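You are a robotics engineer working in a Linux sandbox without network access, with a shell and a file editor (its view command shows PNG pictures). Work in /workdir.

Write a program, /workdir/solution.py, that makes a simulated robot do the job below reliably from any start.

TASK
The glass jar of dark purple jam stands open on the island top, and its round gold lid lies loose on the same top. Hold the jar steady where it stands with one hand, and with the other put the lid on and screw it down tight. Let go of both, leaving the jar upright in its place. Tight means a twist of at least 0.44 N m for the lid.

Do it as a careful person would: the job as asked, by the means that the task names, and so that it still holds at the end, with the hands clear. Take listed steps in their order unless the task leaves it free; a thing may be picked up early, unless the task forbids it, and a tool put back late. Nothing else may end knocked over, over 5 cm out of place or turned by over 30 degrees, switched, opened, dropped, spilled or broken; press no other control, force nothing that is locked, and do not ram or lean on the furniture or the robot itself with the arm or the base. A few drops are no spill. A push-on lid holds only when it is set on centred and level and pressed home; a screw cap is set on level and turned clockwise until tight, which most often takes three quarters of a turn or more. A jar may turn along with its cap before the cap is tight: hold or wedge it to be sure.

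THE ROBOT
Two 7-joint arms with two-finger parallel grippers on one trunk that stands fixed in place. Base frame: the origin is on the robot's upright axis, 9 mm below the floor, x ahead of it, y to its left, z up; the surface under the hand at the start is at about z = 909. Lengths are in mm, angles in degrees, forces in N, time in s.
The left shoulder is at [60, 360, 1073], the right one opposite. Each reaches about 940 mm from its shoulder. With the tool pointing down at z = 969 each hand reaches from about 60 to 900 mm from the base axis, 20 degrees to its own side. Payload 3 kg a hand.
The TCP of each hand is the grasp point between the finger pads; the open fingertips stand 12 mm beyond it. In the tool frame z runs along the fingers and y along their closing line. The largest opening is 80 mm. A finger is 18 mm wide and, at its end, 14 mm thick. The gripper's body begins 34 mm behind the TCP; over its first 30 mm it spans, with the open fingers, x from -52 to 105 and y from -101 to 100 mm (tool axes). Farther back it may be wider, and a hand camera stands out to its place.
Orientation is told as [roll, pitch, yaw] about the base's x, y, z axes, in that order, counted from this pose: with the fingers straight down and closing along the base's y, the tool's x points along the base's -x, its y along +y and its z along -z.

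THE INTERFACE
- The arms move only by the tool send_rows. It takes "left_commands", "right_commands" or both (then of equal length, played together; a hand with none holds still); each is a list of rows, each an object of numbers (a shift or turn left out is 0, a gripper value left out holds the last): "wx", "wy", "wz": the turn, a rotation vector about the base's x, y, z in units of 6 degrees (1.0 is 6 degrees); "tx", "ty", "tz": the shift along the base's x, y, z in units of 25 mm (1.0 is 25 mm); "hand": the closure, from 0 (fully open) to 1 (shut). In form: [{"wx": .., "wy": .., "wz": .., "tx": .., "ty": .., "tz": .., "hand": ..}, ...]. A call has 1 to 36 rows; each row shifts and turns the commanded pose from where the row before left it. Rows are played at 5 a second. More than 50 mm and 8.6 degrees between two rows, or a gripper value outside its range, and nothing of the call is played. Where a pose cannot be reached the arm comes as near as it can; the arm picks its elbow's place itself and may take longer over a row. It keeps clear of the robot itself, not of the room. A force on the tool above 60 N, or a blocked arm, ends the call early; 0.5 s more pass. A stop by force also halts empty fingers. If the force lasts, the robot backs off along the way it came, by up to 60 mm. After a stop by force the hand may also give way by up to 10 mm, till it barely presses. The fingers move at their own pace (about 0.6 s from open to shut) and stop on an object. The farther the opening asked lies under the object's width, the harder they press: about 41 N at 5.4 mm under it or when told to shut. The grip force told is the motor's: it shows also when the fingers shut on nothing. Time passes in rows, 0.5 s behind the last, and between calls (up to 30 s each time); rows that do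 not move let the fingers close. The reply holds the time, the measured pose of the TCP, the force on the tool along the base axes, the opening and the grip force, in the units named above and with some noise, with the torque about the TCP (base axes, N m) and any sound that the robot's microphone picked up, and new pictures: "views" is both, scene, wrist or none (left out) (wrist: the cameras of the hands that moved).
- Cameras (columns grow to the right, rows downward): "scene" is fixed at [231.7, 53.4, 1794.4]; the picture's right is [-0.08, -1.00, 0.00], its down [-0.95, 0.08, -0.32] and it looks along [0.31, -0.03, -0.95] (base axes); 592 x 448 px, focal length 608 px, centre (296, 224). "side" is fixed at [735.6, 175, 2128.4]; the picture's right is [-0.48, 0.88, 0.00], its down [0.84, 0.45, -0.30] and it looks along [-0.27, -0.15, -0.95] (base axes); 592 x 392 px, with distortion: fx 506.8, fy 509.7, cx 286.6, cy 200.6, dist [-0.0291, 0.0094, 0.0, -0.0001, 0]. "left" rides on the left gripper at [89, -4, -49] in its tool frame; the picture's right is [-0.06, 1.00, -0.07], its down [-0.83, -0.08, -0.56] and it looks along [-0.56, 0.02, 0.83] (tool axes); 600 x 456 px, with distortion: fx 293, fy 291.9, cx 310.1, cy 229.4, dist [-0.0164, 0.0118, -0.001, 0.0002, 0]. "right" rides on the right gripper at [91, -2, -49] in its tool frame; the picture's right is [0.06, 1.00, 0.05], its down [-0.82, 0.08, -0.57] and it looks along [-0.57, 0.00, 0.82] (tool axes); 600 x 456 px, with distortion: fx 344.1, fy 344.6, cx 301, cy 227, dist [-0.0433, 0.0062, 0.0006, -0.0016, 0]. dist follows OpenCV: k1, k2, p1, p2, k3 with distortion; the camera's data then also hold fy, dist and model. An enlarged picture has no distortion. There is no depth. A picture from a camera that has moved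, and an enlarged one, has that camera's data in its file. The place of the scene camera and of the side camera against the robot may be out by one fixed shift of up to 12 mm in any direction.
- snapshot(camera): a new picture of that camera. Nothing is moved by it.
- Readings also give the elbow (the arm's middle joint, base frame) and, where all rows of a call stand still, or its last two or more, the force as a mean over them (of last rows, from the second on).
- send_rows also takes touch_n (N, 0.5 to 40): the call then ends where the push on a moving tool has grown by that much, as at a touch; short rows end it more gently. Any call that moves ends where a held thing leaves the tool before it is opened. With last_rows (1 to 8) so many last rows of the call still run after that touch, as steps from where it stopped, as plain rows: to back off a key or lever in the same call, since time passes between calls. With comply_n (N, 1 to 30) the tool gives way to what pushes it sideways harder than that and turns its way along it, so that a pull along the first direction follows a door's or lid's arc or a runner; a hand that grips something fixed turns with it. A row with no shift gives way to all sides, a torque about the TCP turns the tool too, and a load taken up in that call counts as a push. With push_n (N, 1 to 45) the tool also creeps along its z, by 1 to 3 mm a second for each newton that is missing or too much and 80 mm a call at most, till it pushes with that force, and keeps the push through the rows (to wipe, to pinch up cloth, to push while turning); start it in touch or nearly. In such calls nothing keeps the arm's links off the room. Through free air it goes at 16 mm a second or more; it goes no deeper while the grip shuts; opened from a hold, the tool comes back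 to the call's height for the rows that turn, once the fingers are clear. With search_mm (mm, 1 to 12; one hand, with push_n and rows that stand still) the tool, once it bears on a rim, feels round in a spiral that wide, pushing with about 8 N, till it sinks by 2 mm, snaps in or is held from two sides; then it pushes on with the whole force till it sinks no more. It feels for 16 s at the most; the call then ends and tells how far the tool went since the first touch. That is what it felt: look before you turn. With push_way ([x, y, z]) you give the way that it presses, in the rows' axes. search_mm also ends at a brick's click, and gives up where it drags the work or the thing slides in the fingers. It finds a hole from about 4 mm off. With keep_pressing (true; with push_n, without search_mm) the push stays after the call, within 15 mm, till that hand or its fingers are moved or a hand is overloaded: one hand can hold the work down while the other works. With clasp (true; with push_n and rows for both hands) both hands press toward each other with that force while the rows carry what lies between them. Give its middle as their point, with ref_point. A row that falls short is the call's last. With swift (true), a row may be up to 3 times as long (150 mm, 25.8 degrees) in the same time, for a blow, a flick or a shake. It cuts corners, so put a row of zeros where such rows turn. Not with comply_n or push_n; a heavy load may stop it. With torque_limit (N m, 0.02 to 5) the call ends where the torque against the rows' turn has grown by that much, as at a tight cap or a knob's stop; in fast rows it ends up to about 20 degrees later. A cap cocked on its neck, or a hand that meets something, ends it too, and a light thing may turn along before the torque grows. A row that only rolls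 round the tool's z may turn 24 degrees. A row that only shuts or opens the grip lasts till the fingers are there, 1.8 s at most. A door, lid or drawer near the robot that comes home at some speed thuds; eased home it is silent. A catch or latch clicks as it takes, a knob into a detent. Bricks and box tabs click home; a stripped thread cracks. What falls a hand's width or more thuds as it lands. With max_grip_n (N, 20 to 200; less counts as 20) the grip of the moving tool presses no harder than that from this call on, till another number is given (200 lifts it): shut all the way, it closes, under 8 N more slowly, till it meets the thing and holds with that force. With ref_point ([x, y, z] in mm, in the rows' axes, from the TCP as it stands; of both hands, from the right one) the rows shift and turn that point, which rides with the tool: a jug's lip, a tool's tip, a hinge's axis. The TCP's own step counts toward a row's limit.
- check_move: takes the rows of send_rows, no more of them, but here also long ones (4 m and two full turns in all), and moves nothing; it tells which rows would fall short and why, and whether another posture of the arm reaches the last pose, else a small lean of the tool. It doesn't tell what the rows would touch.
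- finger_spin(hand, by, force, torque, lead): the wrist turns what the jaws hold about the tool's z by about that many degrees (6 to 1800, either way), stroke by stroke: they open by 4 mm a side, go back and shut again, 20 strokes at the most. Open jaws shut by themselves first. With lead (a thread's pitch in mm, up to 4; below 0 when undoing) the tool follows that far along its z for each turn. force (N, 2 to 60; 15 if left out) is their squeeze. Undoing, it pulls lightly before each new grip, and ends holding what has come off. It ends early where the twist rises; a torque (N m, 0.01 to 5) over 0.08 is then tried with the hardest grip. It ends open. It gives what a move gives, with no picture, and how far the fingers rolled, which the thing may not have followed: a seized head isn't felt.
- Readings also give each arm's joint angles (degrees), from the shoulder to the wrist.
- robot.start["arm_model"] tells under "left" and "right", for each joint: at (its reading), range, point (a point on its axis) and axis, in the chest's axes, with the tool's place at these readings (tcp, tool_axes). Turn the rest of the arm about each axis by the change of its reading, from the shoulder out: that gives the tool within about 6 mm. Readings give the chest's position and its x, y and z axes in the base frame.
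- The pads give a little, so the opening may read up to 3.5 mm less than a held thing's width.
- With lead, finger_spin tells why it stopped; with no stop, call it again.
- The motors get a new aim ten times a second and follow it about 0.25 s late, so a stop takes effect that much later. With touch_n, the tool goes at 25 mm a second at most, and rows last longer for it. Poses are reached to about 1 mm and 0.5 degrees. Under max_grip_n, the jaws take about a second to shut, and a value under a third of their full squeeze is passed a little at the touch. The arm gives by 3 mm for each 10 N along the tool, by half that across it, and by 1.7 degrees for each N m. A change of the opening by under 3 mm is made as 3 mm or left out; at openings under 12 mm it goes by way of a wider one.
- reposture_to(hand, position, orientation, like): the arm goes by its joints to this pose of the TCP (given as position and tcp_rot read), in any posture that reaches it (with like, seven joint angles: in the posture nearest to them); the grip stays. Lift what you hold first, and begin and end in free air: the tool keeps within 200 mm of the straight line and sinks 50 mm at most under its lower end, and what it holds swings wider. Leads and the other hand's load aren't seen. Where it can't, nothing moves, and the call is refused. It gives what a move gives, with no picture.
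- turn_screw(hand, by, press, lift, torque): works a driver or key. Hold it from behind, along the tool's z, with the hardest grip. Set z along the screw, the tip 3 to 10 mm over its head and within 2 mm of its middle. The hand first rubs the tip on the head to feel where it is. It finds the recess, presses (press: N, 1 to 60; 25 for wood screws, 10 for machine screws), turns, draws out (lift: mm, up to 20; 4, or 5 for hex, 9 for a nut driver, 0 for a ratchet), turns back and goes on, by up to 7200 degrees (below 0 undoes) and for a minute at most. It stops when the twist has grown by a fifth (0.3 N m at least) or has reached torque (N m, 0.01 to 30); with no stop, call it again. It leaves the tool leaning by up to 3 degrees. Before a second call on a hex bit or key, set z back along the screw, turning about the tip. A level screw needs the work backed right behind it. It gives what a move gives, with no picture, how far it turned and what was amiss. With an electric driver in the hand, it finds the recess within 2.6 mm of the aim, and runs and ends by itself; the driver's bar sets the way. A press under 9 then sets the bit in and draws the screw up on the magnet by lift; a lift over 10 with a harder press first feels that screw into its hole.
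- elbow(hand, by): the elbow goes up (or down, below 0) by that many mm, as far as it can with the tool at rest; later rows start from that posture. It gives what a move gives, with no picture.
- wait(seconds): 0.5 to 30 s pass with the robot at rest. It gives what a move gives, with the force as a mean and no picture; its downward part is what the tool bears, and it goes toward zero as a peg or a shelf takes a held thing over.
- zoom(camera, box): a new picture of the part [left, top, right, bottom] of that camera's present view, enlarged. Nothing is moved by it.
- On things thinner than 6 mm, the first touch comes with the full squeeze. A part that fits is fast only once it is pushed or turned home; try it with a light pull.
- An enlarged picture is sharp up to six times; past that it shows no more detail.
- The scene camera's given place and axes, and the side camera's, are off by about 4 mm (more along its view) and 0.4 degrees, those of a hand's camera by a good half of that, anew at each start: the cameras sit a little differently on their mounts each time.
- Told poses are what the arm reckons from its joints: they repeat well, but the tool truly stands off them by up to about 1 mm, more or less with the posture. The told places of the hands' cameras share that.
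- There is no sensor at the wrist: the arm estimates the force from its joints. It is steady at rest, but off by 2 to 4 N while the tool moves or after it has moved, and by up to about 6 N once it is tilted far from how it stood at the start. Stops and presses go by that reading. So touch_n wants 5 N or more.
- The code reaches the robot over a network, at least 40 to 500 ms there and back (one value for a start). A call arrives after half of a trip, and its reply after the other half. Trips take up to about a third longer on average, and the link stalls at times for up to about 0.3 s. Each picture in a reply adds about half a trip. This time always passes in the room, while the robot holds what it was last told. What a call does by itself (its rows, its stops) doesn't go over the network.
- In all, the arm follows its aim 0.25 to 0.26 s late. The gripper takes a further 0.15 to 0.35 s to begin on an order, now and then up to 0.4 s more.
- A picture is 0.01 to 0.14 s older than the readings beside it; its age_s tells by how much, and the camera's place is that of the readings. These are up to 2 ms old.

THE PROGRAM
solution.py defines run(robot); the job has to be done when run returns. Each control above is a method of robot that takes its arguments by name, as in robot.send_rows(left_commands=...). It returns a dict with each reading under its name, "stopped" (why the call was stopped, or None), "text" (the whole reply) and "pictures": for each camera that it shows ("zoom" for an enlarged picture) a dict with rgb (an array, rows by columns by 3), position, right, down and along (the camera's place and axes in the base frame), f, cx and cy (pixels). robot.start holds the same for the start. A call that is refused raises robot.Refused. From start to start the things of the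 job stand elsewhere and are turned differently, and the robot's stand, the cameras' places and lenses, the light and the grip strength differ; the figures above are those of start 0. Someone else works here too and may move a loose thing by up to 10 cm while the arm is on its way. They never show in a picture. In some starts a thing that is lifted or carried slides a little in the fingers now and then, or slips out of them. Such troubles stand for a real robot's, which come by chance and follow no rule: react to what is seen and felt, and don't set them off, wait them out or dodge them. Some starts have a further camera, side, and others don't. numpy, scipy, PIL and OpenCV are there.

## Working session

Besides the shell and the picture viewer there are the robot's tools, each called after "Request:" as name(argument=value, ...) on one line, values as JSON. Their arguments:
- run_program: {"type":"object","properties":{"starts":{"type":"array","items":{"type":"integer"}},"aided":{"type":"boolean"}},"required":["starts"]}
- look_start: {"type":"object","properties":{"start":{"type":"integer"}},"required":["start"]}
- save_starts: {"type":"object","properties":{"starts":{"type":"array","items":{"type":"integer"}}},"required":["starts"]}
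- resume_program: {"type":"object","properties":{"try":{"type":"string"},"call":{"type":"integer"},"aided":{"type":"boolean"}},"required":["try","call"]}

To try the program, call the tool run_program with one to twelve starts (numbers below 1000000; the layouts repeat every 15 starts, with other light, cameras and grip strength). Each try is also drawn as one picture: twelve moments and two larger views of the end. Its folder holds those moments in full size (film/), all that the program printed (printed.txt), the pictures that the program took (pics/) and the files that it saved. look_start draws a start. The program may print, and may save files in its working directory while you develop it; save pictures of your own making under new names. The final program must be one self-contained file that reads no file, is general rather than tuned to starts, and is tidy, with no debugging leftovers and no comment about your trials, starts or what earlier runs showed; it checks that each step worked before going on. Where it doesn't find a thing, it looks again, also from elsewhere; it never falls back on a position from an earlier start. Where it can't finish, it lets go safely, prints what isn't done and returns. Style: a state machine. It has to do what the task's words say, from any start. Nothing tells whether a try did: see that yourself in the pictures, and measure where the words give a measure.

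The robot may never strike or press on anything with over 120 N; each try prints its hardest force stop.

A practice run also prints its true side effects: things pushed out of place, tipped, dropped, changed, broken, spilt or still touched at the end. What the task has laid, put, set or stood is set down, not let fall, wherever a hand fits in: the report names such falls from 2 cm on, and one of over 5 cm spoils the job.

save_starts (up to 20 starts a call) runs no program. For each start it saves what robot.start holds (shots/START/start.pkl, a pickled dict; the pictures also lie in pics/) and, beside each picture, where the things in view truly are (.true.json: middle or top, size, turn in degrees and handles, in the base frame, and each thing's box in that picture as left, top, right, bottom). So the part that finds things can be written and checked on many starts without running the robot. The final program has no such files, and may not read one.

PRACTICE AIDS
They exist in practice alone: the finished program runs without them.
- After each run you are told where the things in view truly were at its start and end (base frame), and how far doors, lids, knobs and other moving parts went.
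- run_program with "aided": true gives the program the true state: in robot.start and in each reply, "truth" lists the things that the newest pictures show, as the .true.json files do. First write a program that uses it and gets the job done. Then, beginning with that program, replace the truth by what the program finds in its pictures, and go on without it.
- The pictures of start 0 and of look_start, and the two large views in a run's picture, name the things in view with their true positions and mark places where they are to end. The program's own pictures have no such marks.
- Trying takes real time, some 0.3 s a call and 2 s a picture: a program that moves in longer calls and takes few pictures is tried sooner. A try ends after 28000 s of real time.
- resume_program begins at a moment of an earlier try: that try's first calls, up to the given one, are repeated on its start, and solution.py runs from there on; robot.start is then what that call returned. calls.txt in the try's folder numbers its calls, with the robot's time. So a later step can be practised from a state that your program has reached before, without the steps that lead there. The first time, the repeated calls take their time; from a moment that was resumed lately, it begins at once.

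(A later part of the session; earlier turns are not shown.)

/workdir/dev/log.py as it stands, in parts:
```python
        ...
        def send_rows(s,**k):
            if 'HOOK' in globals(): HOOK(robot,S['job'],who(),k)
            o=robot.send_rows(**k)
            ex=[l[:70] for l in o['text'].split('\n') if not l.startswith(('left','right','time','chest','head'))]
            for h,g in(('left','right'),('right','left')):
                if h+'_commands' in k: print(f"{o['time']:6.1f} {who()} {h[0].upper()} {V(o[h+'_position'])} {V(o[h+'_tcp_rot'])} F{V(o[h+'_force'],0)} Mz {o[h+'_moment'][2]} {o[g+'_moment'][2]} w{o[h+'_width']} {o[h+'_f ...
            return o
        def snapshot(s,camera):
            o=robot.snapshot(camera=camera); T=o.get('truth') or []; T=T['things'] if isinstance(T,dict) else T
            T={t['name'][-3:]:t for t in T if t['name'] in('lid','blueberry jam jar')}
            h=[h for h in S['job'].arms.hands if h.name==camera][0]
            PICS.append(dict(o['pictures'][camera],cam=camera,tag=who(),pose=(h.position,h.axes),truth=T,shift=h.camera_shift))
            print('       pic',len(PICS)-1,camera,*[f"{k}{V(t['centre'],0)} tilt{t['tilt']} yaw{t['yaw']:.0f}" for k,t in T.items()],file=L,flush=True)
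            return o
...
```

```bash
cd /workdir && sed -n 520,1100p dev/sol.py
```

```text
class State(Enum):
    SURVEY = auto()
    PLAN = auto()
    SHIFT_LID = auto()
    TAKE_LID = auto()
    TURN_OVER = auto()
    HOLD_JAR = auto()
    SEAT_LID = auto()
    SCREW = auto()
    TIGHTEN = auto()
    RELEASE = auto()
    LEAVE = auto()
    RECOVER = auto()
    LIFT_OFF = auto()
    GIVE_UP = auto()
    END = auto()


Setback = namedtuple("Setback", "state plan reason")


class Job:
    """Each state is the method of its name: it does its step, checks it and returns the next state.

    A step that did not work raises Trouble, which leads to RECOVER and at last to GIVE_UP.
    """

    def __init__(self, robot):
        self.arms = Arms(robot)
        self.hands = self.capper, self.holder = self.arms.hands
        self.middle = np.mean([hand.position[1] for hand in self.hands])
        self.jar = self.lid = self.ground = None
        self.approach = 0.0                 # the heading along which the holder comes to the jar
        self.chosen = None                  # the plan in force
        self.upturned = False               # whether the lid lay with its hollow side up
        self.grip_axes = FINGERS_DOWN       # tool axes at which the held lid is level
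        self.lid_in_hand = GRIP_DEPTH * UP  # the middle of its underside (tool frame)
        self.seat = None                    # where the TCP grips the lid once it lies on the neck
        self.turned = 0.0                   # clockwise since then
        self.snagged = False                # whether it has bound early since then
        self.twist = None                   # known once the lid is tight
        self.misses = []                    # places where a close look did not show the lid
        self.setbacks = []

    def run(self):
        state = State.SURVEY
        while state is not State.END:
            try:
                state = getattr(self, state.name.lower())()
            except Trouble as trouble:
                print(f"{state.name}: {trouble}")
                self.setbacks.append(Setback(state, self.chosen, trouble))
                state = State.GIVE_UP if self.hopeless else State.RECOVER

    @property
    def hopeless(self):
        """Too much has gone wrong, or a lid that is stuck on the neck would have to be forced."""
        states = [setback.state for setback in self.setbacks]
        return len(states) > MOST_SETBACKS or states[-2:] == [State.LIFT_OFF] * 2

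    @property
    def carrier(self):
        """The hand that has the lid, if any."""
        return next((hand for hand in self.hands if hand.holds == "lid"), None)

    @property
    def clear_height(self):
        """A TCP at this height passes over the jar, with the lid too."""
        return rim(self.jar)[2] + 42

    @property
    def screwed_down(self):
        return PITCH * np.clip(self.turned, 0, 300) / 360

    def capper_axes(self, turn):
        """The lid hand's axes, that far anticlockwise from the middle of its stroke."""
        return downward(self.approach + 180 + turn)

    # ------------------------------------------------------------ states

    def survey(self):
        """Look down with both hands side by side, from one place after another, till both are found."""
        views, spots, jar, lid, over_jar = [], [], None, None, None
        for ahead, aside in np.roll(SURVEY_SHIFTS, -(len(self.setbacks) // 2), 0):
            post = np.array([400.0 + ahead, np.clip(self.middle + aside, -250, 250), 1330.0])
            self.arms.go({hand: (post + [0, 150 * hand.side, 0], FINGERS_DOWN) for hand in self.hands})
            pair = [hand.look() for hand in self.hands]
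            height = top_height(pair, post + [280, 0, 0])
            if height is None:
                continue
            views += pair
            middle = np.array([640.0, post[1], height])
            grid = plane(middle, (310, 700), 2)
            if jar is None:
                jar, over_jar = find_jar(views, grid), (pair, middle)
            spots += [spot for view in pair for spot in golden_spots(view, grid)]
            if jar and self.seat is None:
                fresh = [spot for spot in spots if all(level_distance(spot[0], m) > 45 for m in self.misses)]
                lid = find_lid(fresh, views, jar)
            elif jar:
                lid = self.lid._replace(foot=neck(jar))
            if lid:
                break
        if jar and not lid:
            lid = (find_lid(spots, views, jar, least_score=0.6)
                   or find_lid([(neck(jar), view) for view in views], views, jar))
        if not lid:
            raise Trouble(f"the {'lid' if jar else 'jar'} shows in none of the pictures")
        self.jar, self.lid, self.ground = jar, lid, Ground(*over_jar, lid)
        self.middle = (jar.foot[1] + lid.foot[1]) / 2
        return State.PLAN

    def plan(self):
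        """Choose which hand does what, and the side from which the jar is held."""
        on_jar = np.linalg.norm(self.lid.foot - rim(self.jar)) < self.jar.radius
        self.seat = neck(self.jar) + GRIP_DEPTH * UP if on_jar else None
        failed = Counter(setback.plan for setback in self.setbacks)
        plans = []
        for capper, holder in (self.hands, self.hands[::-1]):
            spare = capper.spare_reach(rim(self.jar) + 35 * UP)
            if spare < 5:
                continue
            direct = on_jar or bool(self.grips([capper], leans=[0]))
            for swing in (45, 30, 60):
                approach = holder.bearing(self.jar.foot) - holder.side * swing
                cost = (max(0, 60 - spare) / 5 + 30 * (spare < 15) + 20 * (not direct) + abs(swing - 45) / 3
                        + 200 * self.clutter_toward(approach) + 30 * (failed[capper, swing] // 2))
                plans.append((cost, capper, holder, swing, approach, direct))
        if not plans:
            raise Trouble("neither hand reaches over the jar")
        _, self.capper, self.holder, swing, self.approach, direct = min(plans, key=lambda plan: plan[0])
        self.chosen = self.capper, swing
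        if on_jar:
            return State.HOLD_JAR
        return State.TAKE_LID if direct else State.SHIFT_LID

    def shift_lid(self):
        """Lay the lid where the lid hand can take it from straight above."""
        self.pick_up(self.hands, leans=[0, 18, -45])
        self.lay_down()
        return State.SURVEY

    def take_lid(self):
        self.pick_up([self.capper], leans=[0])
        return State.TURN_OVER if self.upturned else State.HOLD_JAR

    def turn_over(self):
        """Pass the lid to the other hand, which so takes it from its face, and lay it down again."""
        self.face_hands(200)
        self.face_hands(45, step=20, within=FINE)
        self.face_hands(2 * GRIP_DEPTH - LID.height * self.lid.radius, step=4, within=FINE)
        self.holder.grasp("lid", self.lid.radius, GENTLE)
        self.capper.open()
        self.grip_axes, self.lid_in_hand = FINGERS_DOWN, GRIP_DEPTH * UP
        self.withdraw()
        return State.SURVEY

    def hold_jar(self):
        """Come in from the side, looking at the jar at each halt, and shut on its body."""
        holder, along, views = self.holder, heading(self.approach), []
        holder.park()
        self.stand_by()
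        for back, above, dip in ((130, 130, 20), (80, 40, 0), (45, 0, 0)):
            position = self.hold_point() - back * along + above * UP
            if above:
                holder.go(position, sideways(self.approach, dip))
            else:
                holder.go_guarded(position)
            views.append(holder.look())
            seen = fit(JAR, views[-1:], self.jar, 18 if dip else 7, size=2)
            if seen.score < 0.5:
                raise Trouble("the jar is no longer where it was seen")
            self.jar = seen if dip else fit(JAR, views, seen, 4, height=2, size=1)
        holder.go(self.hold_point() - 30 * along, sideways(self.approach), step=10, within=FINE)
        holder.go_guarded(self.hold_point())
        holder.grasp("jar", self.jar.radius)
        seen = fit(JAR, [holder.look()], self.jar, 8)
        if seen.score < 0.25 or (seen.foot - holder.position) @ along > 20:
            raise Trouble("the jar does not sit deep enough between the fingers")
        self.jar = seen
        return State.SEAT_LID if self.seat is None else State.LIFT_OFF

    def seat_lid(self):
        """Find the neck from two sides, feel the height of its rim and let the lid sink over it."""
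        capper, views = self.capper, []
        for turn in (-HALF_STROKE, HALF_STROKE):
            capper.go(rim(self.jar) + 35 * UP, self.capper_axes(turn), step=20)
            views.append(capper.look())
            edge = capper.position + (self.lid.radius + 3) * heading(np.arange(0, 360, 10))
            views[-1].ignore(np.vstack([edge + 2 * UP, edge - 18 * UP]))
        seen = fit(JAR, views, self.jar, 5, height=2)
        if seen.score < 0.3:
            raise Trouble("the jar's neck does not show under the lid")
        self.jar, axes = seen, self.capper_axes(HALF_STROKE)
        on_rim = rim(self.jar) - axes @ self.lid_in_hand
        off_centre = on_rim + 7 * heading(self.approach - HALF_STROKE)
        capper.go(off_centre + 12 * UP, axes, step=6)
        if not capper.feel(off_centre - 12 * UP, step=1.2):
            raise Trouble("the lid did not meet the jar's rim")
        rim_height = capper.position[2]
        capper.go(capper.position + 4 * UP, axes, within=2)
        capper.go(at_height(on_rim, rim_height + 3), axes, within=FINE)

        def sunk():
            return capper.position[2] < rim_height - 0.15 * self.jar.radius

        capper.feel(at_height(on_rim, rim_height - 16), step=1.2)
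        if not sunk():
            capper.send([{}] * 6, push_n=8)
        if not sunk():
            capper.send([{}] * 3, push_n=8, search_mm=6)
        if not sunk():
            raise Trouble("the lid does not sink over the neck")
        capper.send([{}] * 4)
        middle = capper.position + capper.axes @ self.lid_in_hand
        self.seat = at_height(middle, min(capper.position[2], rim(self.jar)[2] + 7))
        self.turned, self.snagged = 0.0, False
        return State.SCREW

    def screw(self):
        """One clockwise stroke; slower once the lid may come tight."""
        if self.turned > MOST_TURN:
            raise Trouble("the lid turns without getting tight")
        self.regrip(HALF_STROKE)
        if not self.turn(84 if self.turned < LEAST_TURN else 60):
            return State.SCREW
        if self.turned >= LEAST_TURN:
            return State.TIGHTEN
        if self.snagged:
            raise Trouble(f"the lid binds after only {self.turned:.0f} degrees")
        self.snagged = True
        return State.SCREW

    def tighten(self):
        """Turn on in small steps, reading the twist at both hands, till it is well past tight."""
        twist = 0.0
        for turn in (35, 20, 5):
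            self.regrip(turn)
            slack = self.felt_twist()
            for _ in range(12):
                before = self.capper.axes
                self.capper.send(rows_for(STILL, -1.5 * UP, 2) + [{}] * 3)
                self.turned -= turn_between(before, self.capper.axes)[2]
                twist = max(twist, self.felt_twist() - slack)
                if twist >= TWIST_AIM:
                    break
            if twist < TIGHT:
                return State.SCREW
            if twist >= 0.8 * TWIST_AIM:
                break
        self.twist = twist
        return State.RELEASE

    def release(self):
        """Let go of the jar while the lid hand steadies it, then of the lid, and look at the result."""
        self.regrip(0)
        self.leave_jar()
        self.capper.open()
        self.capper.rise_to(self.clear_height)
        jar = fit(JAR, [self.holder.look()], self.jar, 10)
        on_neck = self.lid._replace(foot=rim(jar) - 0.33 * jar.radius * UP)
        lid = fit(LID, [self.capper.look()], on_neck, 6, height=3)
        if lid.score < 0.4 or jar.score < 0.4:
            print("Not confirmed: the last pictures do not show the jar upright with its lid level.")
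        return State.LEAVE

    def leave(self):
        self.withdraw()
        print(f"The lid went on by {self.turned:.0f} degrees, to a twist of about {self.twist:.2f} N m.")
        return State.END

    def recover(self):
        """Get back to where the job can go on."""
        if self.twist is not None:
            return State.LEAVE
        state = self.setbacks[-1].state
        if state is State.SEAT_LID and not self.carrier:
            self.seat = neck(self.jar) + GRIP_DEPTH * UP    # it may have fallen on the neck
        if self.seat is not None and self.holder.holds and state is not State.LIFT_OFF:
            return State.LIFT_OFF
        self.withdraw()
        return State.SURVEY

    def lift_off(self):
        """Turn a lid that did not go on well back out of the thread and take it off the neck."""
        if not self.carrier:
            self.return_to_lid()
        while self.turned > -20:
            self.regrip(-HALF_STROKE)
            if self.capper.send(rows_for(UP * PITCH / 4, 90 * UP, 20), torque_limit=1.5):
                raise Trouble("the lid does not turn back")
            self.turned -= 90
        self.regrip(0, GENTLE)
        self.turned = 0.0
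        if self.capper.feel(self.seat + 15 * UP, force=12):
            raise Trouble("the lid does not come off the neck")
        self.seat, self.grip_axes, self.lid_in_hand = None, self.capper_axes(0), GRIP_DEPTH * UP
        self.capper.rise_to(self.clear_height)
        return State.SEAT_LID

    def give_up(self):
        """Let go safely and say what is left undone."""
        for _ in range(3):
            try:
                self.withdraw()
                break
            except Trouble as trouble:
                print(f"GIVE_UP: {trouble}")
        undone = "the lid is not screwed down tight" if self.twist is None else "the hands may not be clear"
        print(f"Not done: {undone} ({self.setbacks[-1].reason}).")
        return State.END

    # ------------------------------------------------------------ choices

    def grips(self, hands, leans):
        """The ways (hand, axes) to take the lid where it lies, best first."""
        ways = []
        for hand, lean, swing in product(hands, leans, range(-150, 101, 10)):
            axes = downward(hand.bearing(self.lid.foot) + hand.side * swing, lean)
            spare = hand.spare_reach(self.lid.foot + 50 * UP, axes)
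            gap = hand_clearance(self.lid.foot + FINGERTIP * UP, axes, self.jar)
            if spare > 10 and gap > 8:
                cost = abs(swing + 20) + 10 * max(0, 30 - gap) + 10 * abs(lean) + max(0, 60 - spare)
                ways.append((cost, hand, axes))
        return [way[1:] for way in sorted(ways, key=lambda way: way[0])]

    def free_spot(self):
        """A bare place near the lid's old one that the lid hand reaches, best far from the jar."""
        grid = at_height(self.ground.grid, self.jar.foot[2])
        to_jar = level_distance(grid, self.jar.foot)
        allowed = ((self.ground.room > 45) & (to_jar > 150) & (self.capper.spare_reach(grid + 50 * UP) > 30)
                   & (self.carrier.spare_reach(grid + 50 * UP, self.grip_axes) > 20))
        cost = (level_distance(grid, self.lid.foot) - 3 * np.minimum(to_jar, 250)
                - 3 * np.minimum(self.ground.room, 90))
        return cheapest(grid, cost, allowed)

    def waiting_place(self):
        """On the lid's way, on the side of the jar away from the holder, and best over the bare top."""
        grid = at_height(self.ground.grid, self.clear_height)
        to_jar = level_distance(grid, self.jar.foot)
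        allowed = ((to_jar > 130) & ((grid - self.jar.foot) @ heading(self.approach) > 0.3 * to_jar)
                   & (self.capper.spare_reach(grid) > 10))
        cost = level_distance(grid, self.lid.foot) + 2 * to_jar - 3 * np.minimum(self.ground.room, 90)
        return cheapest(grid, cost, allowed)

    def clutter_toward(self, approach):
        """The share of the top under the holder's way in that is not known to be bare."""
        offsets = self.ground.grid - self.jar.foot
        back, aside = -offsets @ heading(approach), offsets @ heading(approach + 90)
        under = (back > 45) & (back < 320) & (np.abs(aside) < 115)
        return (self.ground.clutter * (np.hypot(back, aside) > 110))[under].mean()

    def hold_point(self):
        """The holder's TCP at the jar: a wide jar is taken nearer to the fingertips."""
        short = np.interp(2 * self.jar.radius, [77, 80, 82], [10.5, 14, 18])
        return self.jar.foot + max(58, 1.72 * self.jar.radius) * UP - short * heading(self.approach)

    # ------------------------------------------------------------ moves

    def come_over(self, hand, point, axes):
        """Park the other hand and bring this one over the point."""
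        next(other for other in self.hands if other is not hand).park()
        over = hand.within_reach(at_height(point, self.clear_height), axes)
        hand.go(over, axes, step=20 if hand.holds else 35)

    def pick_up(self, hands, leans):
        """Come down over the lid, looking twice, feel for the top, shut and lift."""
        grips = self.grips(hands, leans)
        if not grips:
            raise Trouble("neither hand can get at the lid")
        hand, axes = grips[0]
        self.come_over(hand, self.lid.foot, axes)
        views = [hand.look()]
        lid = fit(LID, views, self.lid, 16, size=3)
        if lid.score > 0.45:
            hand.go_guarded(lid.foot + 55 * UP)
            views.append(hand.look())
            lid = fit(LID, views, lid, 8, height=14, size=2)
        if len(views) < 2 or min(fit(LID_EDGE, [view], lid, 1, size=1).score for view in views) < 0.65:
            self.misses.append(self.lid.foot)
            raise Trouble("the lid is not where it was seen from afar")
        self.upturned = hollow_side_up(views[-1], lid)
        lowest = FINGERTIP * abs(axes[2, 2]) + 9 * abs(axes[2, 0])
        grip = at_height(lid.foot - 6 * axes[:, 2], lid.foot[2] + lowest)
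        hand.go(grip + 24 * UP, axes, step=10, within=1)
        if not hand.feel(grip - 12 * UP) or hand.position[2] > grip[2] + 6:
            raise Trouble("the fingertips did not come down on the top beside the lid")
        top = hand.position[2] - lowest
        self.lid = fit(LID, views, lid._replace(foot=at_height(lid.foot, top)), 4, height=1, size=1.5)
        self.jar = self.jar._replace(foot=at_height(self.jar.foot, top))
        hand.go(at_height(self.lid.foot - 6 * axes[:, 2], top + lowest + 1.5), axes, within=FINE)
        self.grip_axes, self.lid_in_hand = axes, (self.lid.foot - hand.position) @ axes * [1, 0, 1]
        self.turned = 0.0
        hand.grasp("lid", self.lid.radius, GENTLE)
        hand.rise_to(self.clear_height)

    def lay_down(self):
        """Set the held lid down at a free spot and leave it once the top bears it."""
        hand, spot = self.carrier, self.free_spot()
        self.ground.room[level_distance(self.ground.grid, spot) < 60] = 0
        resting = spot - self.grip_axes @ self.lid_in_hand
        self.come_over(hand, resting, self.grip_axes)
        hand.go_guarded(resting + 20 * UP)
        if not hand.feel(resting - 20 * UP):
            raise Trouble("the lid did not meet the top")
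        hand.open()
        hand.rise_to(self.clear_height)
        hand.park()

    def stand_by(self):
        self.capper.go(self.waiting_place(), self.capper_axes(0), step=20)

    def face_hands(self, gap, **options):
        """Point the hands at each other over the top, their fingers crosswise, their TCPs that far apart."""
        toward = self.holder.side * heading(90)
        place = np.array([600.0, 0.0, self.clear_height + 90]) - 20 * toward
        level = Rotation.from_euler("x", 90 * self.holder.side, degrees=True).as_matrix() @ FINGERS_DOWN
        self.arms.go({self.capper: (place, level),
                      self.holder: (place + gap * toward, sideways(azimuth(-toward)))}, **options)

    def return_to_lid(self):
        """Look for the lid on the neck from two sides, and bring the open lid hand down round it."""
        capper, views = self.capper, []
        capper.open()
        capper.rise_to(self.clear_height)
        for turn in (HALF_STROKE, -HALF_STROKE):
            capper.go(at_height(self.seat, self.clear_height), self.capper_axes(turn), step=20)
            views.append(capper.look())
        lid = fit(LID, views, self.lid._replace(foot=neck(self.jar) + 2 * UP), 16, height=8)
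        face = plane(lid.foot + LID.height * lid.radius * UP, (16, 16), 2)
        if lid.score + np.clip(np.median([view.yellowness(face) for view in views]), -0.4, 0.4) < 0.75:
            self.seat = None
            raise Trouble("the lid does not show on the neck")
        self.seat = lid.foot + (GRIP_DEPTH + self.screwed_down) * UP
        capper.go(lid.foot + 35 * UP, self.capper_axes(-HALF_STROKE), step=6, within=FINE)
        capper.go_guarded(lid.foot + GRIP_DEPTH * UP)

    def regrip(self, turn, force=FIRM):
        """Let the lid lie free on the neck and take it again, level and centred."""
        if self.capper.holds:
            self.capper.open(2 * self.lid.radius + 12)
        self.capper.go(self.seat - self.screwed_down * UP, self.capper_axes(turn), within=FINE)
        self.capper.grasp("lid", self.lid.radius, force)

    def turn(self, angle):
        """Turn the lid clockwise under a light push and tell whether it bound."""
        before = self.capper.axes
        pace = 6 if self.turned < LEAST_TURN and not self.snagged else 2.5
        rows = rows_for(STILL, -angle * UP, round(angle / pace))
        stopped = self.capper.send(rows, push_n=6, torque_limit=0.6)
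        self.turned -= turn_between(before, self.capper.axes)[2]
        return bool(stopped)

    def felt_twist(self):
        """The lid hand and the holder feel the same twist, opposite ways round."""
        return float(self.capper.reading("moment")[2] - self.holder.reading("moment")[2]) / 2

    def leave_jar(self):
        """Open the holder and draw it back. Glass may cling to a pad: wipe it off, and see that it stays."""
        holder, along, across = self.holder, heading(self.approach), heading(self.approach + 90)

        def gap(jar):
            return (jar.foot - holder.position) @ along

        holder.open()
        if gap(self.jar) < 25:
            dip = 0.9 * across
            holder.send(rows_for(2.5 * across - 3 * UP, dip, 3) + rows_for(-5 * across - 3 * UP, dip, 4)
                        + rows_for(2.5 * across, STILL, 2))
            holder.go(holder.position - 30 * along, step=6)
            seen = fit(JAR, [holder.look()], self.jar._replace(foot=self.jar.foot - 15 * along), 22)
            if seen.score > 0.4 and gap(seen) < 25:
                holder.go(holder.position + 30 * along, step=6)
                raise Trouble("the jar clings to a finger")
        holder.go(holder.position - max(0, 90 - gap(self.jar)) * along, step=10)

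    def withdraw(self):
        """From wherever they are, empty both hands without dropping anything and park them."""
        if self.jar is not None:
            if not self.capper.points_down():
                (self.capper if self.carrier is self.holder else self.holder).open()
                self.face_hands(200, step=12)
            for hand in self.hands:
                if hand.points_down():
                    if hand.holds is None or self.seat is not None:
                        hand.open()
                    hand.rise_to(self.clear_height)
            if self.holder.position[2] < self.clear_height - 10:
                self.leave_jar()
                self.stand_by()
                self.holder.go(self.hold_point() - 130 * heading(self.approach) + 130 * UP)
            if self.carrier:
                self.lay_down()
        self.holder.park()
        self.capper.park()


def run(robot):
    Job(robot).run()
```

```bash
cd /workdir && cat mk.sh dev/log.py tmp/ed.py tmp/st.py tmp/h3.py tmp/h2.py solution.py; ls
```

```text
#!/bin/sh
# builds the dev version: clean source + logging (+ optional hook file)
cd /workdir; cat dev/sol.py dev/log.py $1 > solution.py; python -c "import solution"; awk 'length>110' dev/sol.py


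# ---- development logging (not part of the final program)
import pickle as _pk, sys as _sys, traceback as _tb
def run(robot):
    L=open('log.txt','w'); PICS=[]; S={}
    def who():
        f=_sys._getframe(2); n=[]
        while f and f.f_code.co_name!='run':
            if f.f_code.co_name not in('send','call','picture','<genexpr>','<listcomp>') and f.f_code.co_name not in n: n.append(f.f_code.co_name)
            f=f.f_back
        return '.'.join(n[::-1])
    def V(a,p=1): return '['+' '.join(f'{x:.{p}f}' for x in a)+']'
    for c in('left','right'):
        if c not in robot.start.setdefault('pictures',{}): robot.start['pictures'][c]=robot.snapshot(camera=c)['pictures'][c]
    class W:
        start=robot.start; Refused=robot.Refused
        def send_rows(s,**k):
            if 'HOOK' in globals(): HOOK(robot,S['job'],who(),k)
            o=robot.send_rows(**k)
            ex=[l[:70] for l in o['text'].split('\n') if not l.startswith(('left','right','time','chest','head'))]
            for h,g in(('left','right'),('right','left')):
                if h+'_commands' in k: print(f"{o['time']:6.1f} {who()} {h[0].upper()} {V(o[h+'_position'])} {V(o[h+'_tcp_rot'])} F{V(o[h+'_force'],0)} Mz {o[h+'_moment'][2]} {o[g+'_moment'][2]} w{o[h+'_width']} {o[h+'_finger_force']:.0f}",*ex,file=L,flush=True)
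            return o
        def snapshot(s,camera):
            o=robot.snapshot(camera=camera); T=o.get('truth') or []; T=T['things'] if isinstance(T,dict) else T
            T={t['name'][-3:]:t for t in T if t['name'] in('lid','blueberry jam jar')}
            h=[h for h in S['job'].arms.hands if h.name==camera][0]
            PICS.append(dict(o['pictures'][camera],cam=camera,tag=who(),pose=(h.position,h.axes),truth=T,shift=h.camera_shift))
            print('       pic',len(PICS)-1,camera,*[f"{k}{V(t['centre'],0)} tilt{t['tilt']} yaw{t['yaw']:.0f}" for k,t in T.items()],file=L,flush=True)
            return o
    f0=globals()['fit']
    def f1(shape,views,guess,aside,**k):
        t=f0(shape,views,guess,aside,**k); w=who()
        if 'survey' not in w: print(f"       fit {w} {'JAR' if shape is JAR else 'LID' if shape is LID else 'EDGE'} n{len(views)} {V(t.foot)} r{t.radius:.1f} s{t.score:.2f}",file=L,flush=True)
        return t
    c0=globals()['confirmed']
    def c1(shape,*a,**k):
        t=c0(shape,*a,**k); print('       found','JAR' if shape is JAR else 'LID' if shape is LID else 'EDGE',t and f"{V(t.foot)} r{t.radius:.1f} s{t.score:.2f}",file=L,flush=True); return t
    globals().update(fit=f1,confirmed=c1)
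    try:
        S['job']=Job(W())
        if 'SETUP' in globals(): SETUP(robot,S['job'])
        S['job'].run()
    finally:
        globals().update(fit=f0,confirmed=c0); _pk.dump(PICS,open('Q.pkl','wb')); L.close()
class Ed:
    def __init__(s,p='/workdir/dev/sol.py'): s.p=p; s.s=open(p).read()
    def r(s,a,b):
        assert s.s.count(a)==1,(s.s.count(a),a); s.s=s.s.replace(a,b)
    def between(s,a,b,new):
        assert s.s.count(a)==1,(s.s.count(a),a); i=s.s.index(a); j=s.s.index(b,i+1); s.s=s.s[:i]+new+s.s[j:]
    def save(s): open(s.p,'w').write(s.s)
import sys,re,glob
for d in sorted(sum([glob.glob(f'/workdir/runs/{a}_start*') for a in sys.argv[1:]],[]),key=lambda d:int(d.split('start')[1])):
    L=open(d+'/log.txt').read().split('\n')
    sc=lambda key:' '.join(l.split(' s')[-1][1:] for l in L if key in l)
    grip=[l.split()[-1] for l in L if 'hold_jar.grasp' in l]
    seat=[('search'+re.search(r'touch: (\[.*?\])',l).group(1) if 'first touch' in l else 'push') for l in L if re.match(r' *[\d.]+ seat_lid(\.call)? ',l)]
    slips=[l.split()[1].replace('.call','')+l[l.index(' ['):l.index(']')+1] for l in L if 'left the tool' in l]
    jar=[]
    for l in L:
        m=re.search(r'jar\[(\S+) (\S+) \S+\] tilt(\S+) yaw(\S+)',l)
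        if m and (not jar or jar[-1][1]!=m.groups()): jar.append((l.split()[1],m.groups()))
    print(d.split('/')[-1],'g',*grip,'| hold',sc('fit hold_jar JAR n1'),'| seat',sc('fit seat_lid'),*seat,'| T',sum(bool(re.match(r' *[\d.]+ tighten(\.call)? ',l)) for l in L),'| rel',sc('fit release'),sc('fit leave'),'|',*slips)
    if jar: print('      ',' '.join(f"{i}:{g[0]},{g[1]},{g[3]}" for i,g in jar))
    import pickle
    Q=pickle.load(open(d+'/Q.pkl','rb')); T=Q[-1]['truth']
    if 'lid' in T and 'jar' in T: print('       lid-jar',[a-b for a,b in zip(T['lid']['centre'][:2],T['jar']['centre'][:2])],'lidtop-jartop',T['lid']['foot_top_z'][1]-T['jar']['foot_top_z'][1],'tilt',T['lid']['tilt'])

_H=dict(n=0)
def HOOK(robot,job,who,k):
    if who.startswith('seat_lid'):
        _H['n']+=1
        v=int(round(robot.start['left_position'][0]*10))%4
        c=job.capper.name+'_commands'
        if _H['n']==(2,2,3,2)[v]:
            d=[(0,0,0),(3,1,-14),(-4,5,-10),(0,0,0)][v]
            d=np.array(d,float)+(v==3)*50*heading(job.approach)
            robot.send_rows(**{c:rows_for(d,STILL,4)+[{},{},{'hand':0}]}); print('dropped, variant',v)
_y=View.yellowness
def _y2(s,p):
    r=_y(s,p)
    if r.size<400: print('yellow',np.median(r).round(2))
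    return r
View.yellowness=_y2

def SETUP(robot,job):
    while True:
        try:
            job.survey(); s=job.plan()
            if s is State.SHIFT_LID: job.shift_lid(); continue
            job.take_lid(); job.turn_over(); break
        except Trouble as t:
            print('setup',t); job.withdraw(); job.n=getattr(job,'n',0)+1
            if job.n>2: return
    print('flipped')
    job.hold_jar=lambda:State.END
import numpy as np
def run(robot):
    def V(a,p=1): return '['+' '.join(f'{x:.{p}f}' for x in a)+']'
    def s(tag,**k):
        o=robot.send_rows(**k)
        print(tag,*[f"{h[0]} {V(o[h+'_position'])} F{V(o[h+'_force'],0)} M{V(o[h+'_moment'],2)} w{o[h+'_width']} {o[h+'_finger_force']:.0f}" for h in('left','right')],o['stopped'])
    def t(c):
        o=robot.snapshot(camera=c); T=o.get('truth') or []; T=T['things'] if isinstance(T,dict) else T
        print([(t['name'][-3:],t['centre'],t['yaw'],t['tilt']) for t in T if t['name'] in('lid','blueberry jam jar')])
    for i in range(4):
        s('back',left_commands=[{'wz':.5}]*2+[{}]); t('right')
    s('lift',left_commands=[{'tz':.06}]*10,touch_n=12); t('right')
dev
mk.sh
pics
runs
shots
solution.py
start0
tmp
```

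Request:
resume_program(try="043_start3", call=38, aided=true)

```text
start 3: the program ran to its end; ended at 77 s after 10 calls; force stops 0; side effects: food is still touched; food/cap is still touched; picture: runs/044_start3/film.png
truly, at the start (base frame, mm): blueberry jam jar middle [687.0, 93.0, 958.0], turned -95.0 degrees; lid middle [568.0, 170.0, 915.0], turned -126.0 degrees; felt pad middle [842.0, -171.0, 910.0], turned -78.0 degrees; felt pad middle [864.0, -197.0, 910.0], turned -41.0 degrees; bare wooden block middle [833.0, -343.0, 927.0], turned -73.0 degrees; felt pad middle [868.0, -150.0, 910.0], turned -4.0 degrees; felt pad backing card middle [874.0, -166.0, 909.0], turned -50.0 degrees; felt pad middle [890.0, -176.0, 910.0], turned 33.0 degrees
truly, at the end (base frame, mm): blueberry jam jar middle [686.0, 92.0, 958.0], turned -84.0 degrees; lid middle [686.0, 93.0, 1022.0], turned 159.0 degrees; left island drawer middle [678.0, 3.0, 753.0], slid to 0.0 (shut 0.0, open 331.0); jewelled tray foot middle [907.0, 175.0, 943.0], turned -71.0 degrees; felt pad middle [947.0, 187.0, 925.0], turned 117.0 degrees; felt pad middle [978.0, 103.0, 925.0], turned 154.0 degrees; felt pad middle [868.0, -150.0, 910.0], turned -4.0 degrees; felt pad middle [842.0, -171.0, 910.0], turned -78.0 degrees; felt pad backing card middle [874.0, -166.0, 909.0], turned -50.0 degrees; felt pad middle [890.0, -176.0, 910.0], turned 33.0 degrees; felt pad middle [864.0, -197.0, 910.0], turned -41.0 degrees; marble tray middle [1051.0, 45.0, 916.0], turned -68.0 degrees; felt pad middle [1052.0, 133.0, 925.0], turned 43.0 degrees; felt pad middle [1035.0, 218.0, 925.0], turned 6.0 degrees; marble care sticker middle [1063.0, 20.0, 924.0], turned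 113.0 degrees; white warning sticker middle [1091.0, 30.0, 924.0], turned 112.0 degrees
truly, parts that move: left island drawer slides from 0 (shut) to 331 (open) mm: 0 at the start, 0 to 0 on the way, 0 at the end
back l [685.5 92.2 1014.5] F[-1 -0 1] M[0.25 0.14 -0.81] w57.7 49 r [683.2 83.7 968.2] F[1 0 4] M[-0.45 -0.29 1.15] w68.8 49 None
[('jar', [686.0, 93.0, 958.0], -94.0, 0), ('lid', [686.0, 93.0, 1008.0], 140.0, 0)]
back l [685.0 92.2 1014.3] F[-2 3 1] M[0.12 0.21 -1.85] w57.7 48 r [682.7 82.5 968.1] F[0 -3 2] M[-0.26 -0.08 1.72] w68.5 46 None
[('jar', [685.0, 93.0, 958.0], -90.0, 0), ('lid', [685.0, 93.0, 1008.0], 144.0, 0)]
back l [685.2 91.8 1014.4] F[-3 0 1] M[0.23 0.20 -1.85] w57.7 49 r [682.9 82.9 967.9] F[1 -2 2] M[-0.19 0.00 1.65] w67.3 41 None
[('jar', [685.0, 92.0, 958.0], -84.0, 0), ('lid', [685.0, 92.0, 1008.0], 150.0, 0)]
back l [684.4 90.8 1014.7] F[-4 -1 3] M[0.30 0.20 -2.67] w57.7 48 r [682.3 83.3 968.0] F[3 -2 2] M[-0.21 0.05 2.46] w67.0 40 None
[('jar', [684.0, 91.0, 958.0], -80.0, 0), ('lid', [684.0, 91.0, 1008.0], 155.0, 0)]
lift l [685.6 92.5 1029.1] F[-0 -0 0] M[0.10 0.00 -0.26] w57.7 48 r [683.3 83.9 968.3] F[-4 0 1] M[-0.35 -0.08 -0.12] w67.0 40 None
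[('jar', [686.0, 92.0, 958.0], -84.0, 0), ('lid', [686.0, 93.0, 1022.0], 159.0, 0)]
```

```bash
cd /workdir && ls runs | tail -12; cat runs/043_start3/printed.txt; grep -n "" runs/043_start3/log.txt | sed -n 40,110p | cut -c1-190; sed -n 30,45p runs/043_start3/calls.txt | cut -c1-150
```

```text
042_start7
042_start8
042_start9
043_start0
043_start1
043_start10
043_start13
043_start2
043_start3
043_start4
043_start6
044_start3
dropped, variant 0
SEAT_LID: the lid left the left hand
yellow 0.32
yellow 0.34
LIFT_OFF: the lid does not turn back
yellow 0.35
yellow 0.29
LIFT_OFF: the lid does not turn back
Not done: the lid is not screwed down tight (the lid does not turn back).
40:  50.3 seat_lid.go L [685.2 94.0 1043.2] [-0.1 0.1 -143.9] F[-2 0 1] Mz -0.08 0.14 w58.1 27
41:       pic 8 left jar[686 93 958] tilt0 yaw-95 lid[686 95 1036] tilt0 yaw134
42:  56.0 seat_lid.go L [685.3 94.1 1043.5] [0.0 -0.1 -54.1] F[0 -1 0] Mz -0.04 0.12 w79.9 0
43:  56.8 lift_off.return_to_lid.open L [685.4 94.1 1043.3] [0.0 -0.1 -54.2] F[0 -1 0] Mz -0.03 0.11 w79.9 0
44:  57.8 lift_off.return_to_lid.rise_to.go L [685.1 94.3 1050.2] [-0.1 -0.1 -54.2] F[1 -1 0] Mz -0.19 0.14 w79.9 0
45:       pic 9 left jar[686 93 958] tilt0 yaw-95 lid[686 93 1008] tilt0 yaw135
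46:  61.3 lift_off.return_to_lid.go L [684.8 93.9 1050.4] [0.2 0.2 -143.6] F[-0 -1 1] Mz -0.11 0.12 w79.9 0
47:       pic 10 left jar[686 93 958] tilt0 yaw-95 lid[686 93 1008] tilt0 yaw135
48:       fit lift_off.return_to_lid LID n2 [685.5 91.8 1000.8] r29.7 s0.85
49:  63.8 lift_off.return_to_lid.go L [686.0 92.4 1035.2] [0.2 0.2 -144.1] F[0 -1 0] Mz 0.06 0.09 w79.9 0
50:  64.8 lift_off.return_to_lid.go L [685.1 91.3 1035.9] [-0.1 -0.2 -144.1] F[-2 0 0] Mz 0.0 0.09 w79.9 0
51:  66.5 lift_off.return_to_lid.go_guarded.feel L [686.0 92.4 1014.3] [-0.1 -0.2 -144.1] F[0 -1 2] Mz 0.08 0.1 w79.9 0
52:  68.7 lift_off.regrip.grasp L [685.9 92.4 1014.5] [-0.1 -0.2 -144.0] F[0 -1 2] Mz 0.08 0.06 w57.7 49
53:  69.9 lift_off L [684.6 92.2 1014.6] [-0.2 -0.2 -137.6] F[0 1 1] Mz -0.04 0.3 w57.7 49 stopped in row 4 (left hand): the torque grew by the amount asked; the
54:  71.1 recover.withdraw.open L [684.5 92.2 1014.6] [-0.1 -0.2 -137.6] F[0 -0 1] Mz -0.09 0.31 w79.5 0
55:  72.4 recover.withdraw.rise_to.go L [684.6 92.1 1034.5] [-0.1 -0.2 -137.6] F[0 -1 1] Mz -0.22 0.29 w79.5 0
56:  73.4 recover.withdraw.rise_to.go L [684.5 92.1 1050.8] [-0.1 -0.2 -137.6] F[-0 -1 2] Mz -0.13 0.29 w79.5 0
57:  74.4 recover.withdraw.leave_jar.open R [682.8 83.4 968.4] [111.9 90.0 16.0] F[-0 -1 1] Mz 0.31 -0.13 w79.9 0
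58:  76.8 recover.withdraw.leave_jar R [682.7 83.3 961.9] [7.1 88.1 -88.8] F[-2 -2 1] Mz 0.11 -0.13 w79.9 0
59:  78.5 recover.withdraw.leave_jar.go R [678.1 53.6 961.7] [7.4 88.1 -88.5] F[-3 -1 1] Mz -0.19 -0.13 w79.9 0
60:       pic 11 right jar[685 93 958] tilt0 yaw-91 lid[685 93 1008] tilt0 yaw142
61:       fit recover.withdraw.leave_jar JAR n1 [683.8 94.3 906.8] r35.4 s0.61
62:  80.5 recover.withdraw.leave_jar.go R [671.4 5.7 962.2] [7.0 88.1 -88.9] F[-2 -0 1] Mz 0.03 -0.12 w79.9 0
63:  82.7 recover.withdraw.stand_by.go L [570.8 167.6 1050.6] [-0.2 -0.1 -99.2] F[0 -1 1] Mz -0.1 0.0 w79.5 0
64:  84.5 recover.withdraw.go R [663.0 -44.6 1097.1] [6.3 88.1 -89.6] F[-4 -0 1] Mz -0.11 -0.11 w79.9 0
65:  88.7 recover.withdraw.park.go R [349.6 -500.3 1299.3] [0.0 0.2 0.0] F[-1 -1 1] Mz 0.01 -0.04 w79.9 0
66:  92.2 recover.withdraw.park.go L [349.5 500.1 1299.7] [0.4 -0.1 0.1] F[1 -1 1] Mz 0.0 -0.01 w79.5 0
67:  95.3 survey.go L [470.8 150.4 1330.2] [-0.3 0.2 -0.2] F[0 -0 1] Mz -0.01 0.11 w79.5 0
68:  95.3 survey.go R [469.6 -150.3 1330.4] [0.1 -0.2 -0.2] F[-1 0 -1] Mz 0.11 -0.01 w79.9 0
69:       pic 12 left jar[685 93 958] tilt0 yaw-91 lid[685 93 1008] tilt0 yaw142
70:       pic 13 right jar[685 93 958] tilt0 yaw-91 lid[685 93 1008] tilt0 yaw142
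71:       found JAR [680.8 91.5 915.7] r34.5 s0.84
72: 101.2 hold_jar.park.go R [349.9 -500.3 1299.5] [-0.1 -0.1 0.0] F[-1 1 -1] Mz 0.19 -0.13 w79.9 0
73: 105.0 hold_jar.stand_by.go L [555.0 128.6 1055.7] [-0.1 0.1 -83.9] F[-1 0 2] Mz 0.0 -0.04 w79.5 0
74: 109.3 hold_jar.go R [695.4 -48.7 1104.7] [0.5 70.2 -83.4] F[-4 0 1] Mz -0.23 -0.11 w79.9 0
75:       pic 14 right jar[685 93 958] tilt0 yaw-91 lid[685 93 1008] tilt0 yaw142
76:       fit hold_jar JAR n1 [684.9 88.3 915.7] r34.4 s0.80
77: 111.0 hold_jar.go R [694.5 -1.6 1015.1] [-144.7 90.0 131.5] F[-3 -2 2] Mz -0.09 -0.09 w79.9 0
78:       pic 15 right jar[685 93 958] tilt0 yaw-91 lid[685 93 1008] tilt0 yaw142
79:       fit hold_jar JAR n1 [685.0 87.2 915.7] r33.9 s0.75
80:       fit hold_jar JAR n2 [684.8 89.2 913.7] r34.4 s0.76
81: 114.8 hold_jar.go_guarded.feel R [690.7 34.1 973.5] [-34.5 90.0 -118.6] F[-2 -1 0] Mz -0.08 -0.09 w79.9 0
82:       pic 16 right jar[685 93 958] tilt0 yaw-91 lid[685 93 1008] tilt0 yaw142
83:       fit hold_jar JAR n1 [684.5 88.9 913.7] r33.7 s0.68
84:       fit hold_jar JAR n3 [684.5 90.3 911.7] r34.4 s0.72
85: 116.5 hold_jar.go R [688.8 48.9 970.8] [-27.6 90.0 -111.6] F[-2 -2 1] Mz -0.05 -0.1 w79.9 0
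86: 117.5 hold_jar.go R [688.9 51.2 971.0] [-13.2 90.0 -97.2] F[-1 -2 1] Mz -0.06 -0.09 w79.9 0
87: 118.4 hold_jar.go R [688.0 49.4 970.3] [-17.2 90.0 -101.2] F[-2 -1 2] Mz -0.03 -0.1 w79.9 0
88: 120.6 hold_jar.go_guarded.feel R [686.3 80.2 970.8] [-1.1 90.0 -85.1] F[-2 -1 0] Mz -0.04 -0.1 w79.9 0
89: 122.4 hold_jar.grasp R [686.3 80.2 970.8] [27.8 90.0 -56.3] F[-2 -1 1] Mz -0.02 -0.09 w68.1 50
90:       pic 17 right jar[686 93 958] tilt0 yaw-91 lid[686 93 1008] tilt0 yaw142
91:       fit hold_jar JAR n1 [685.6 97.5 911.7] r34.4 s0.49
92: 123.3 lift_off.return_to_lid.open L [555.0 128.3 1056.4] [-0.1 0.1 -83.8] F[0 -2 1] Mz -0.1 -0.04 w79.5 0
93: 125.5 lift_off.return_to_lid.go L [681.3 90.9 1051.4] [0.3 -0.1 -38.9] F[-0 -0 -0] Mz -0.01 -0.02 w79.5 0
94:       pic 18 left jar[686 93 958] tilt0 yaw-91 lid[686 93 1008] tilt0 yaw142
95: 128.8 lift_off.return_to_lid.go L [681.1 92.4 1053.3] [-0.1 -0.1 -129.3] F[-1 -1 1] Mz 0.03 -0.06 w79.5 0
96:       pic 19 left jar[686 93 958] tilt0 yaw-91 lid[686 93 1008] tilt0 yaw142
97:       fit lift_off.return_to_lid LID n2 [684.8 92.1 1001.2] r29.7 s0.76
98: 131.3 lift_off.return_to_lid.go L [684.6 92.0 1035.9] [-0.1 0.0 -128.8] F[1 -1 2] Mz 0.12 -0.06 w79.5 0
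99: 133.1 lift_off.return_to_lid.go_guarded.feel L [685.0 91.8 1015.0] [-0.1 0.0 -128.7] F[-1 0 4] Mz 0.19 -0.08 w79.5 0
100: 134.8 lift_off.regrip.grasp L [684.8 91.6 1015.0] [-0.1 0.0 -128.8] F[-3 -0 3] Mz 0.15 -0.19 w58.5 49
101: 135.9 lift_off L [683.3 91.4 1014.9] [-0.3 0.0 -125.1] F[-1 -0 1] Mz -0.1 -0.22 w58.5 49 stopped in row 3 (left hand): the torque grew by the amount asked; the
102: 137.1 give_up.withdraw.open L [683.4 91.5 1014.9] [-0.3 -0.1 -125.0] F[0 -0 1] Mz -0.03 -0.28 w79.9 0
103: 138.4 give_up.withdraw.rise_to.go L [683.1 91.7 1035.1] [-0.3 -0.1 -125.0] F[-1 -2 1] Mz -0.16 -0.29 w79.9 0
104: 139.4 give_up.withdraw.rise_to.go L [683.0 90.9 1052.2] [-0.3 -0.1 -125.1] F[0 0 1] Mz -0.14 -0.28 w79.9 0
105: 140.6 give_up.withdraw.leave_jar.open R [685.6 79.6 970.9] [13.0 90.0 -68.6] F[-3 -2 1] Mz -0.31 -0.14 w79.9 0
106: 142.9 give_up.withdraw.leave_jar R [685.7 79.2 965.4] [-9.0 88.0 -90.5] F[-4 -1 4] Mz -0.23 -0.11 w79.9 0
107: 144.7 give_up.withdraw.leave_jar.go R [688.5 49.6 964.8] [-9.5 88.0 -91.0] F[-3 -2 2] Mz -0.2 -0.11 w79.9 0
108:       pic 20 right jar[684 92 958] tilt0 yaw-88 lid[684 92 1008] tilt0 yaw145
109:       fit give_up.withdraw.leave_jar JAR n1 [683.4 90.5 911.7] r34.4 s0.63
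110: 146.7 give_up.withdraw.leave_jar.go R [693.3 7.5 964.9] [-9.7 88.0 -91.1] F[-1 -0 3] Mz 0.08 -0.12 w79.9 0
30 56.8 s send_rows
31 57.8 s send_rows
32 58.1 s snapshot
33 61.3 s send_rows
34 61.4 s snapshot
35 63.8 s send_rows
36 64.8 s send_rows
37 66.5 s send_rows
38 68.7 s send_rows
39 69.9 s send_rows
40 71.1 s send_rows
41 72.4 s send_rows
42 73.4 s send_rows
43 74.4 s send_rows
44 76.8 s send_rows
45 78.5 s send_rows
```

```bash
cd /workdir && cat > solution.py <<'E'
import numpy as np
def run(robot):
    def V(a,p=1): return '['+' '.join(f'{x:.{p}f}' for x in a)+']'
    def s(tag,**k):
        o=robot.send_rows(**k)
        print(tag,*[f"{h[0]} {V(o[h+'_position'])} F{V(o[h+'_force'],0)} M{V(o[h+'_moment'],2)} w{o[h+'_width']} {o[h+'_finger_force']:.0f}" for h in('left','right')],o['stopped'])
    def t(c):
        o=robot.snapshot(camera=c); T=o.get('truth') or []; T=T['things'] if isinstance(T,dict) else T
        print([(t['name'][-3:],t['centre'],t['yaw'],t['tilt']) for t in T if t['name'] in('lid','blueberry jam jar')])
    t('right')
    s('lift',left_commands=[{'tz':.06}]*10,touch_n=12,max_grip_n=32); t('right')
E
```

```text
(no output)
```

Request:
resume_program(try="043_start3", call=39, aided=true)

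```text
start 3: the program ran to its end; ended at 73 s after 3 calls; force stops 0; side effects: food is still touched; food/cap is still touched; picture: runs/045_start3/film.png
truly, at the start (base frame, mm): blueberry jam jar middle [687.0, 93.0, 958.0], turned -95.0 degrees; lid middle [568.0, 170.0, 915.0], turned -126.0 degrees; felt pad middle [842.0, -171.0, 910.0], turned -78.0 degrees; felt pad middle [864.0, -197.0, 910.0], turned -41.0 degrees; bare wooden block middle [833.0, -343.0, 927.0], turned -73.0 degrees; felt pad middle [868.0, -150.0, 910.0], turned -4.0 degrees; felt pad backing card middle [874.0, -166.0, 909.0], turned -50.0 degrees; felt pad middle [890.0, -176.0, 910.0], turned 33.0 degrees
truly, at the end (base frame, mm): blueberry jam jar middle [685.0, 93.0, 958.0], turned -91.0 degrees; lid middle [685.0, 92.0, 1023.0], turned 142.0 degrees; left island drawer middle [678.0, 3.0, 753.0], slid to 0.0 (shut 0.0, open 331.0); jewelled tray foot middle [907.0, 175.0, 943.0], turned -71.0 degrees; felt pad middle [947.0, 187.0, 925.0], turned 117.0 degrees; felt pad middle [978.0, 103.0, 925.0], turned 154.0 degrees; felt pad middle [868.0, -150.0, 910.0], turned -4.0 degrees; felt pad middle [842.0, -171.0, 910.0], turned -78.0 degrees; felt pad backing card middle [874.0, -166.0, 909.0], turned -50.0 degrees; felt pad middle [890.0, -176.0, 910.0], turned 33.0 degrees; felt pad middle [864.0, -197.0, 910.0], turned -41.0 degrees; marble tray middle [1051.0, 45.0, 916.0], turned -68.0 degrees; gold wooden block middle [952.0, -232.0, 927.0], turned -64.0 degrees; jewelled tray foot middle [1071.0, 235.0, 943.0], turned -68.0 degrees; jewelled tray foot middle [1037.0, -149.0, 943.0], turned -69.0 degrees
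truly, parts that move: left island drawer slides from 0 (shut) to 331 (open) mm: 0 at the start, 0 to 0 on the way, 0 at the end
[('jar', [685.0, 93.0, 958.0], -91.0, 0), ('lid', [685.0, 93.0, 1008.0], 142.0, 0)]
lift l [684.6 91.7 1029.9] F[0 -2 0] M[0.23 -0.02 -0.23] w57.7 30 r [683.0 83.1 968.2] F[-1 -2 1] M[-0.21 -0.28 0.31] w68.5 47 None
[('jar', [685.0, 93.0, 958.0], -91.0, 0), ('lid', [685.0, 92.0, 1023.0], 142.0, 0)]
```

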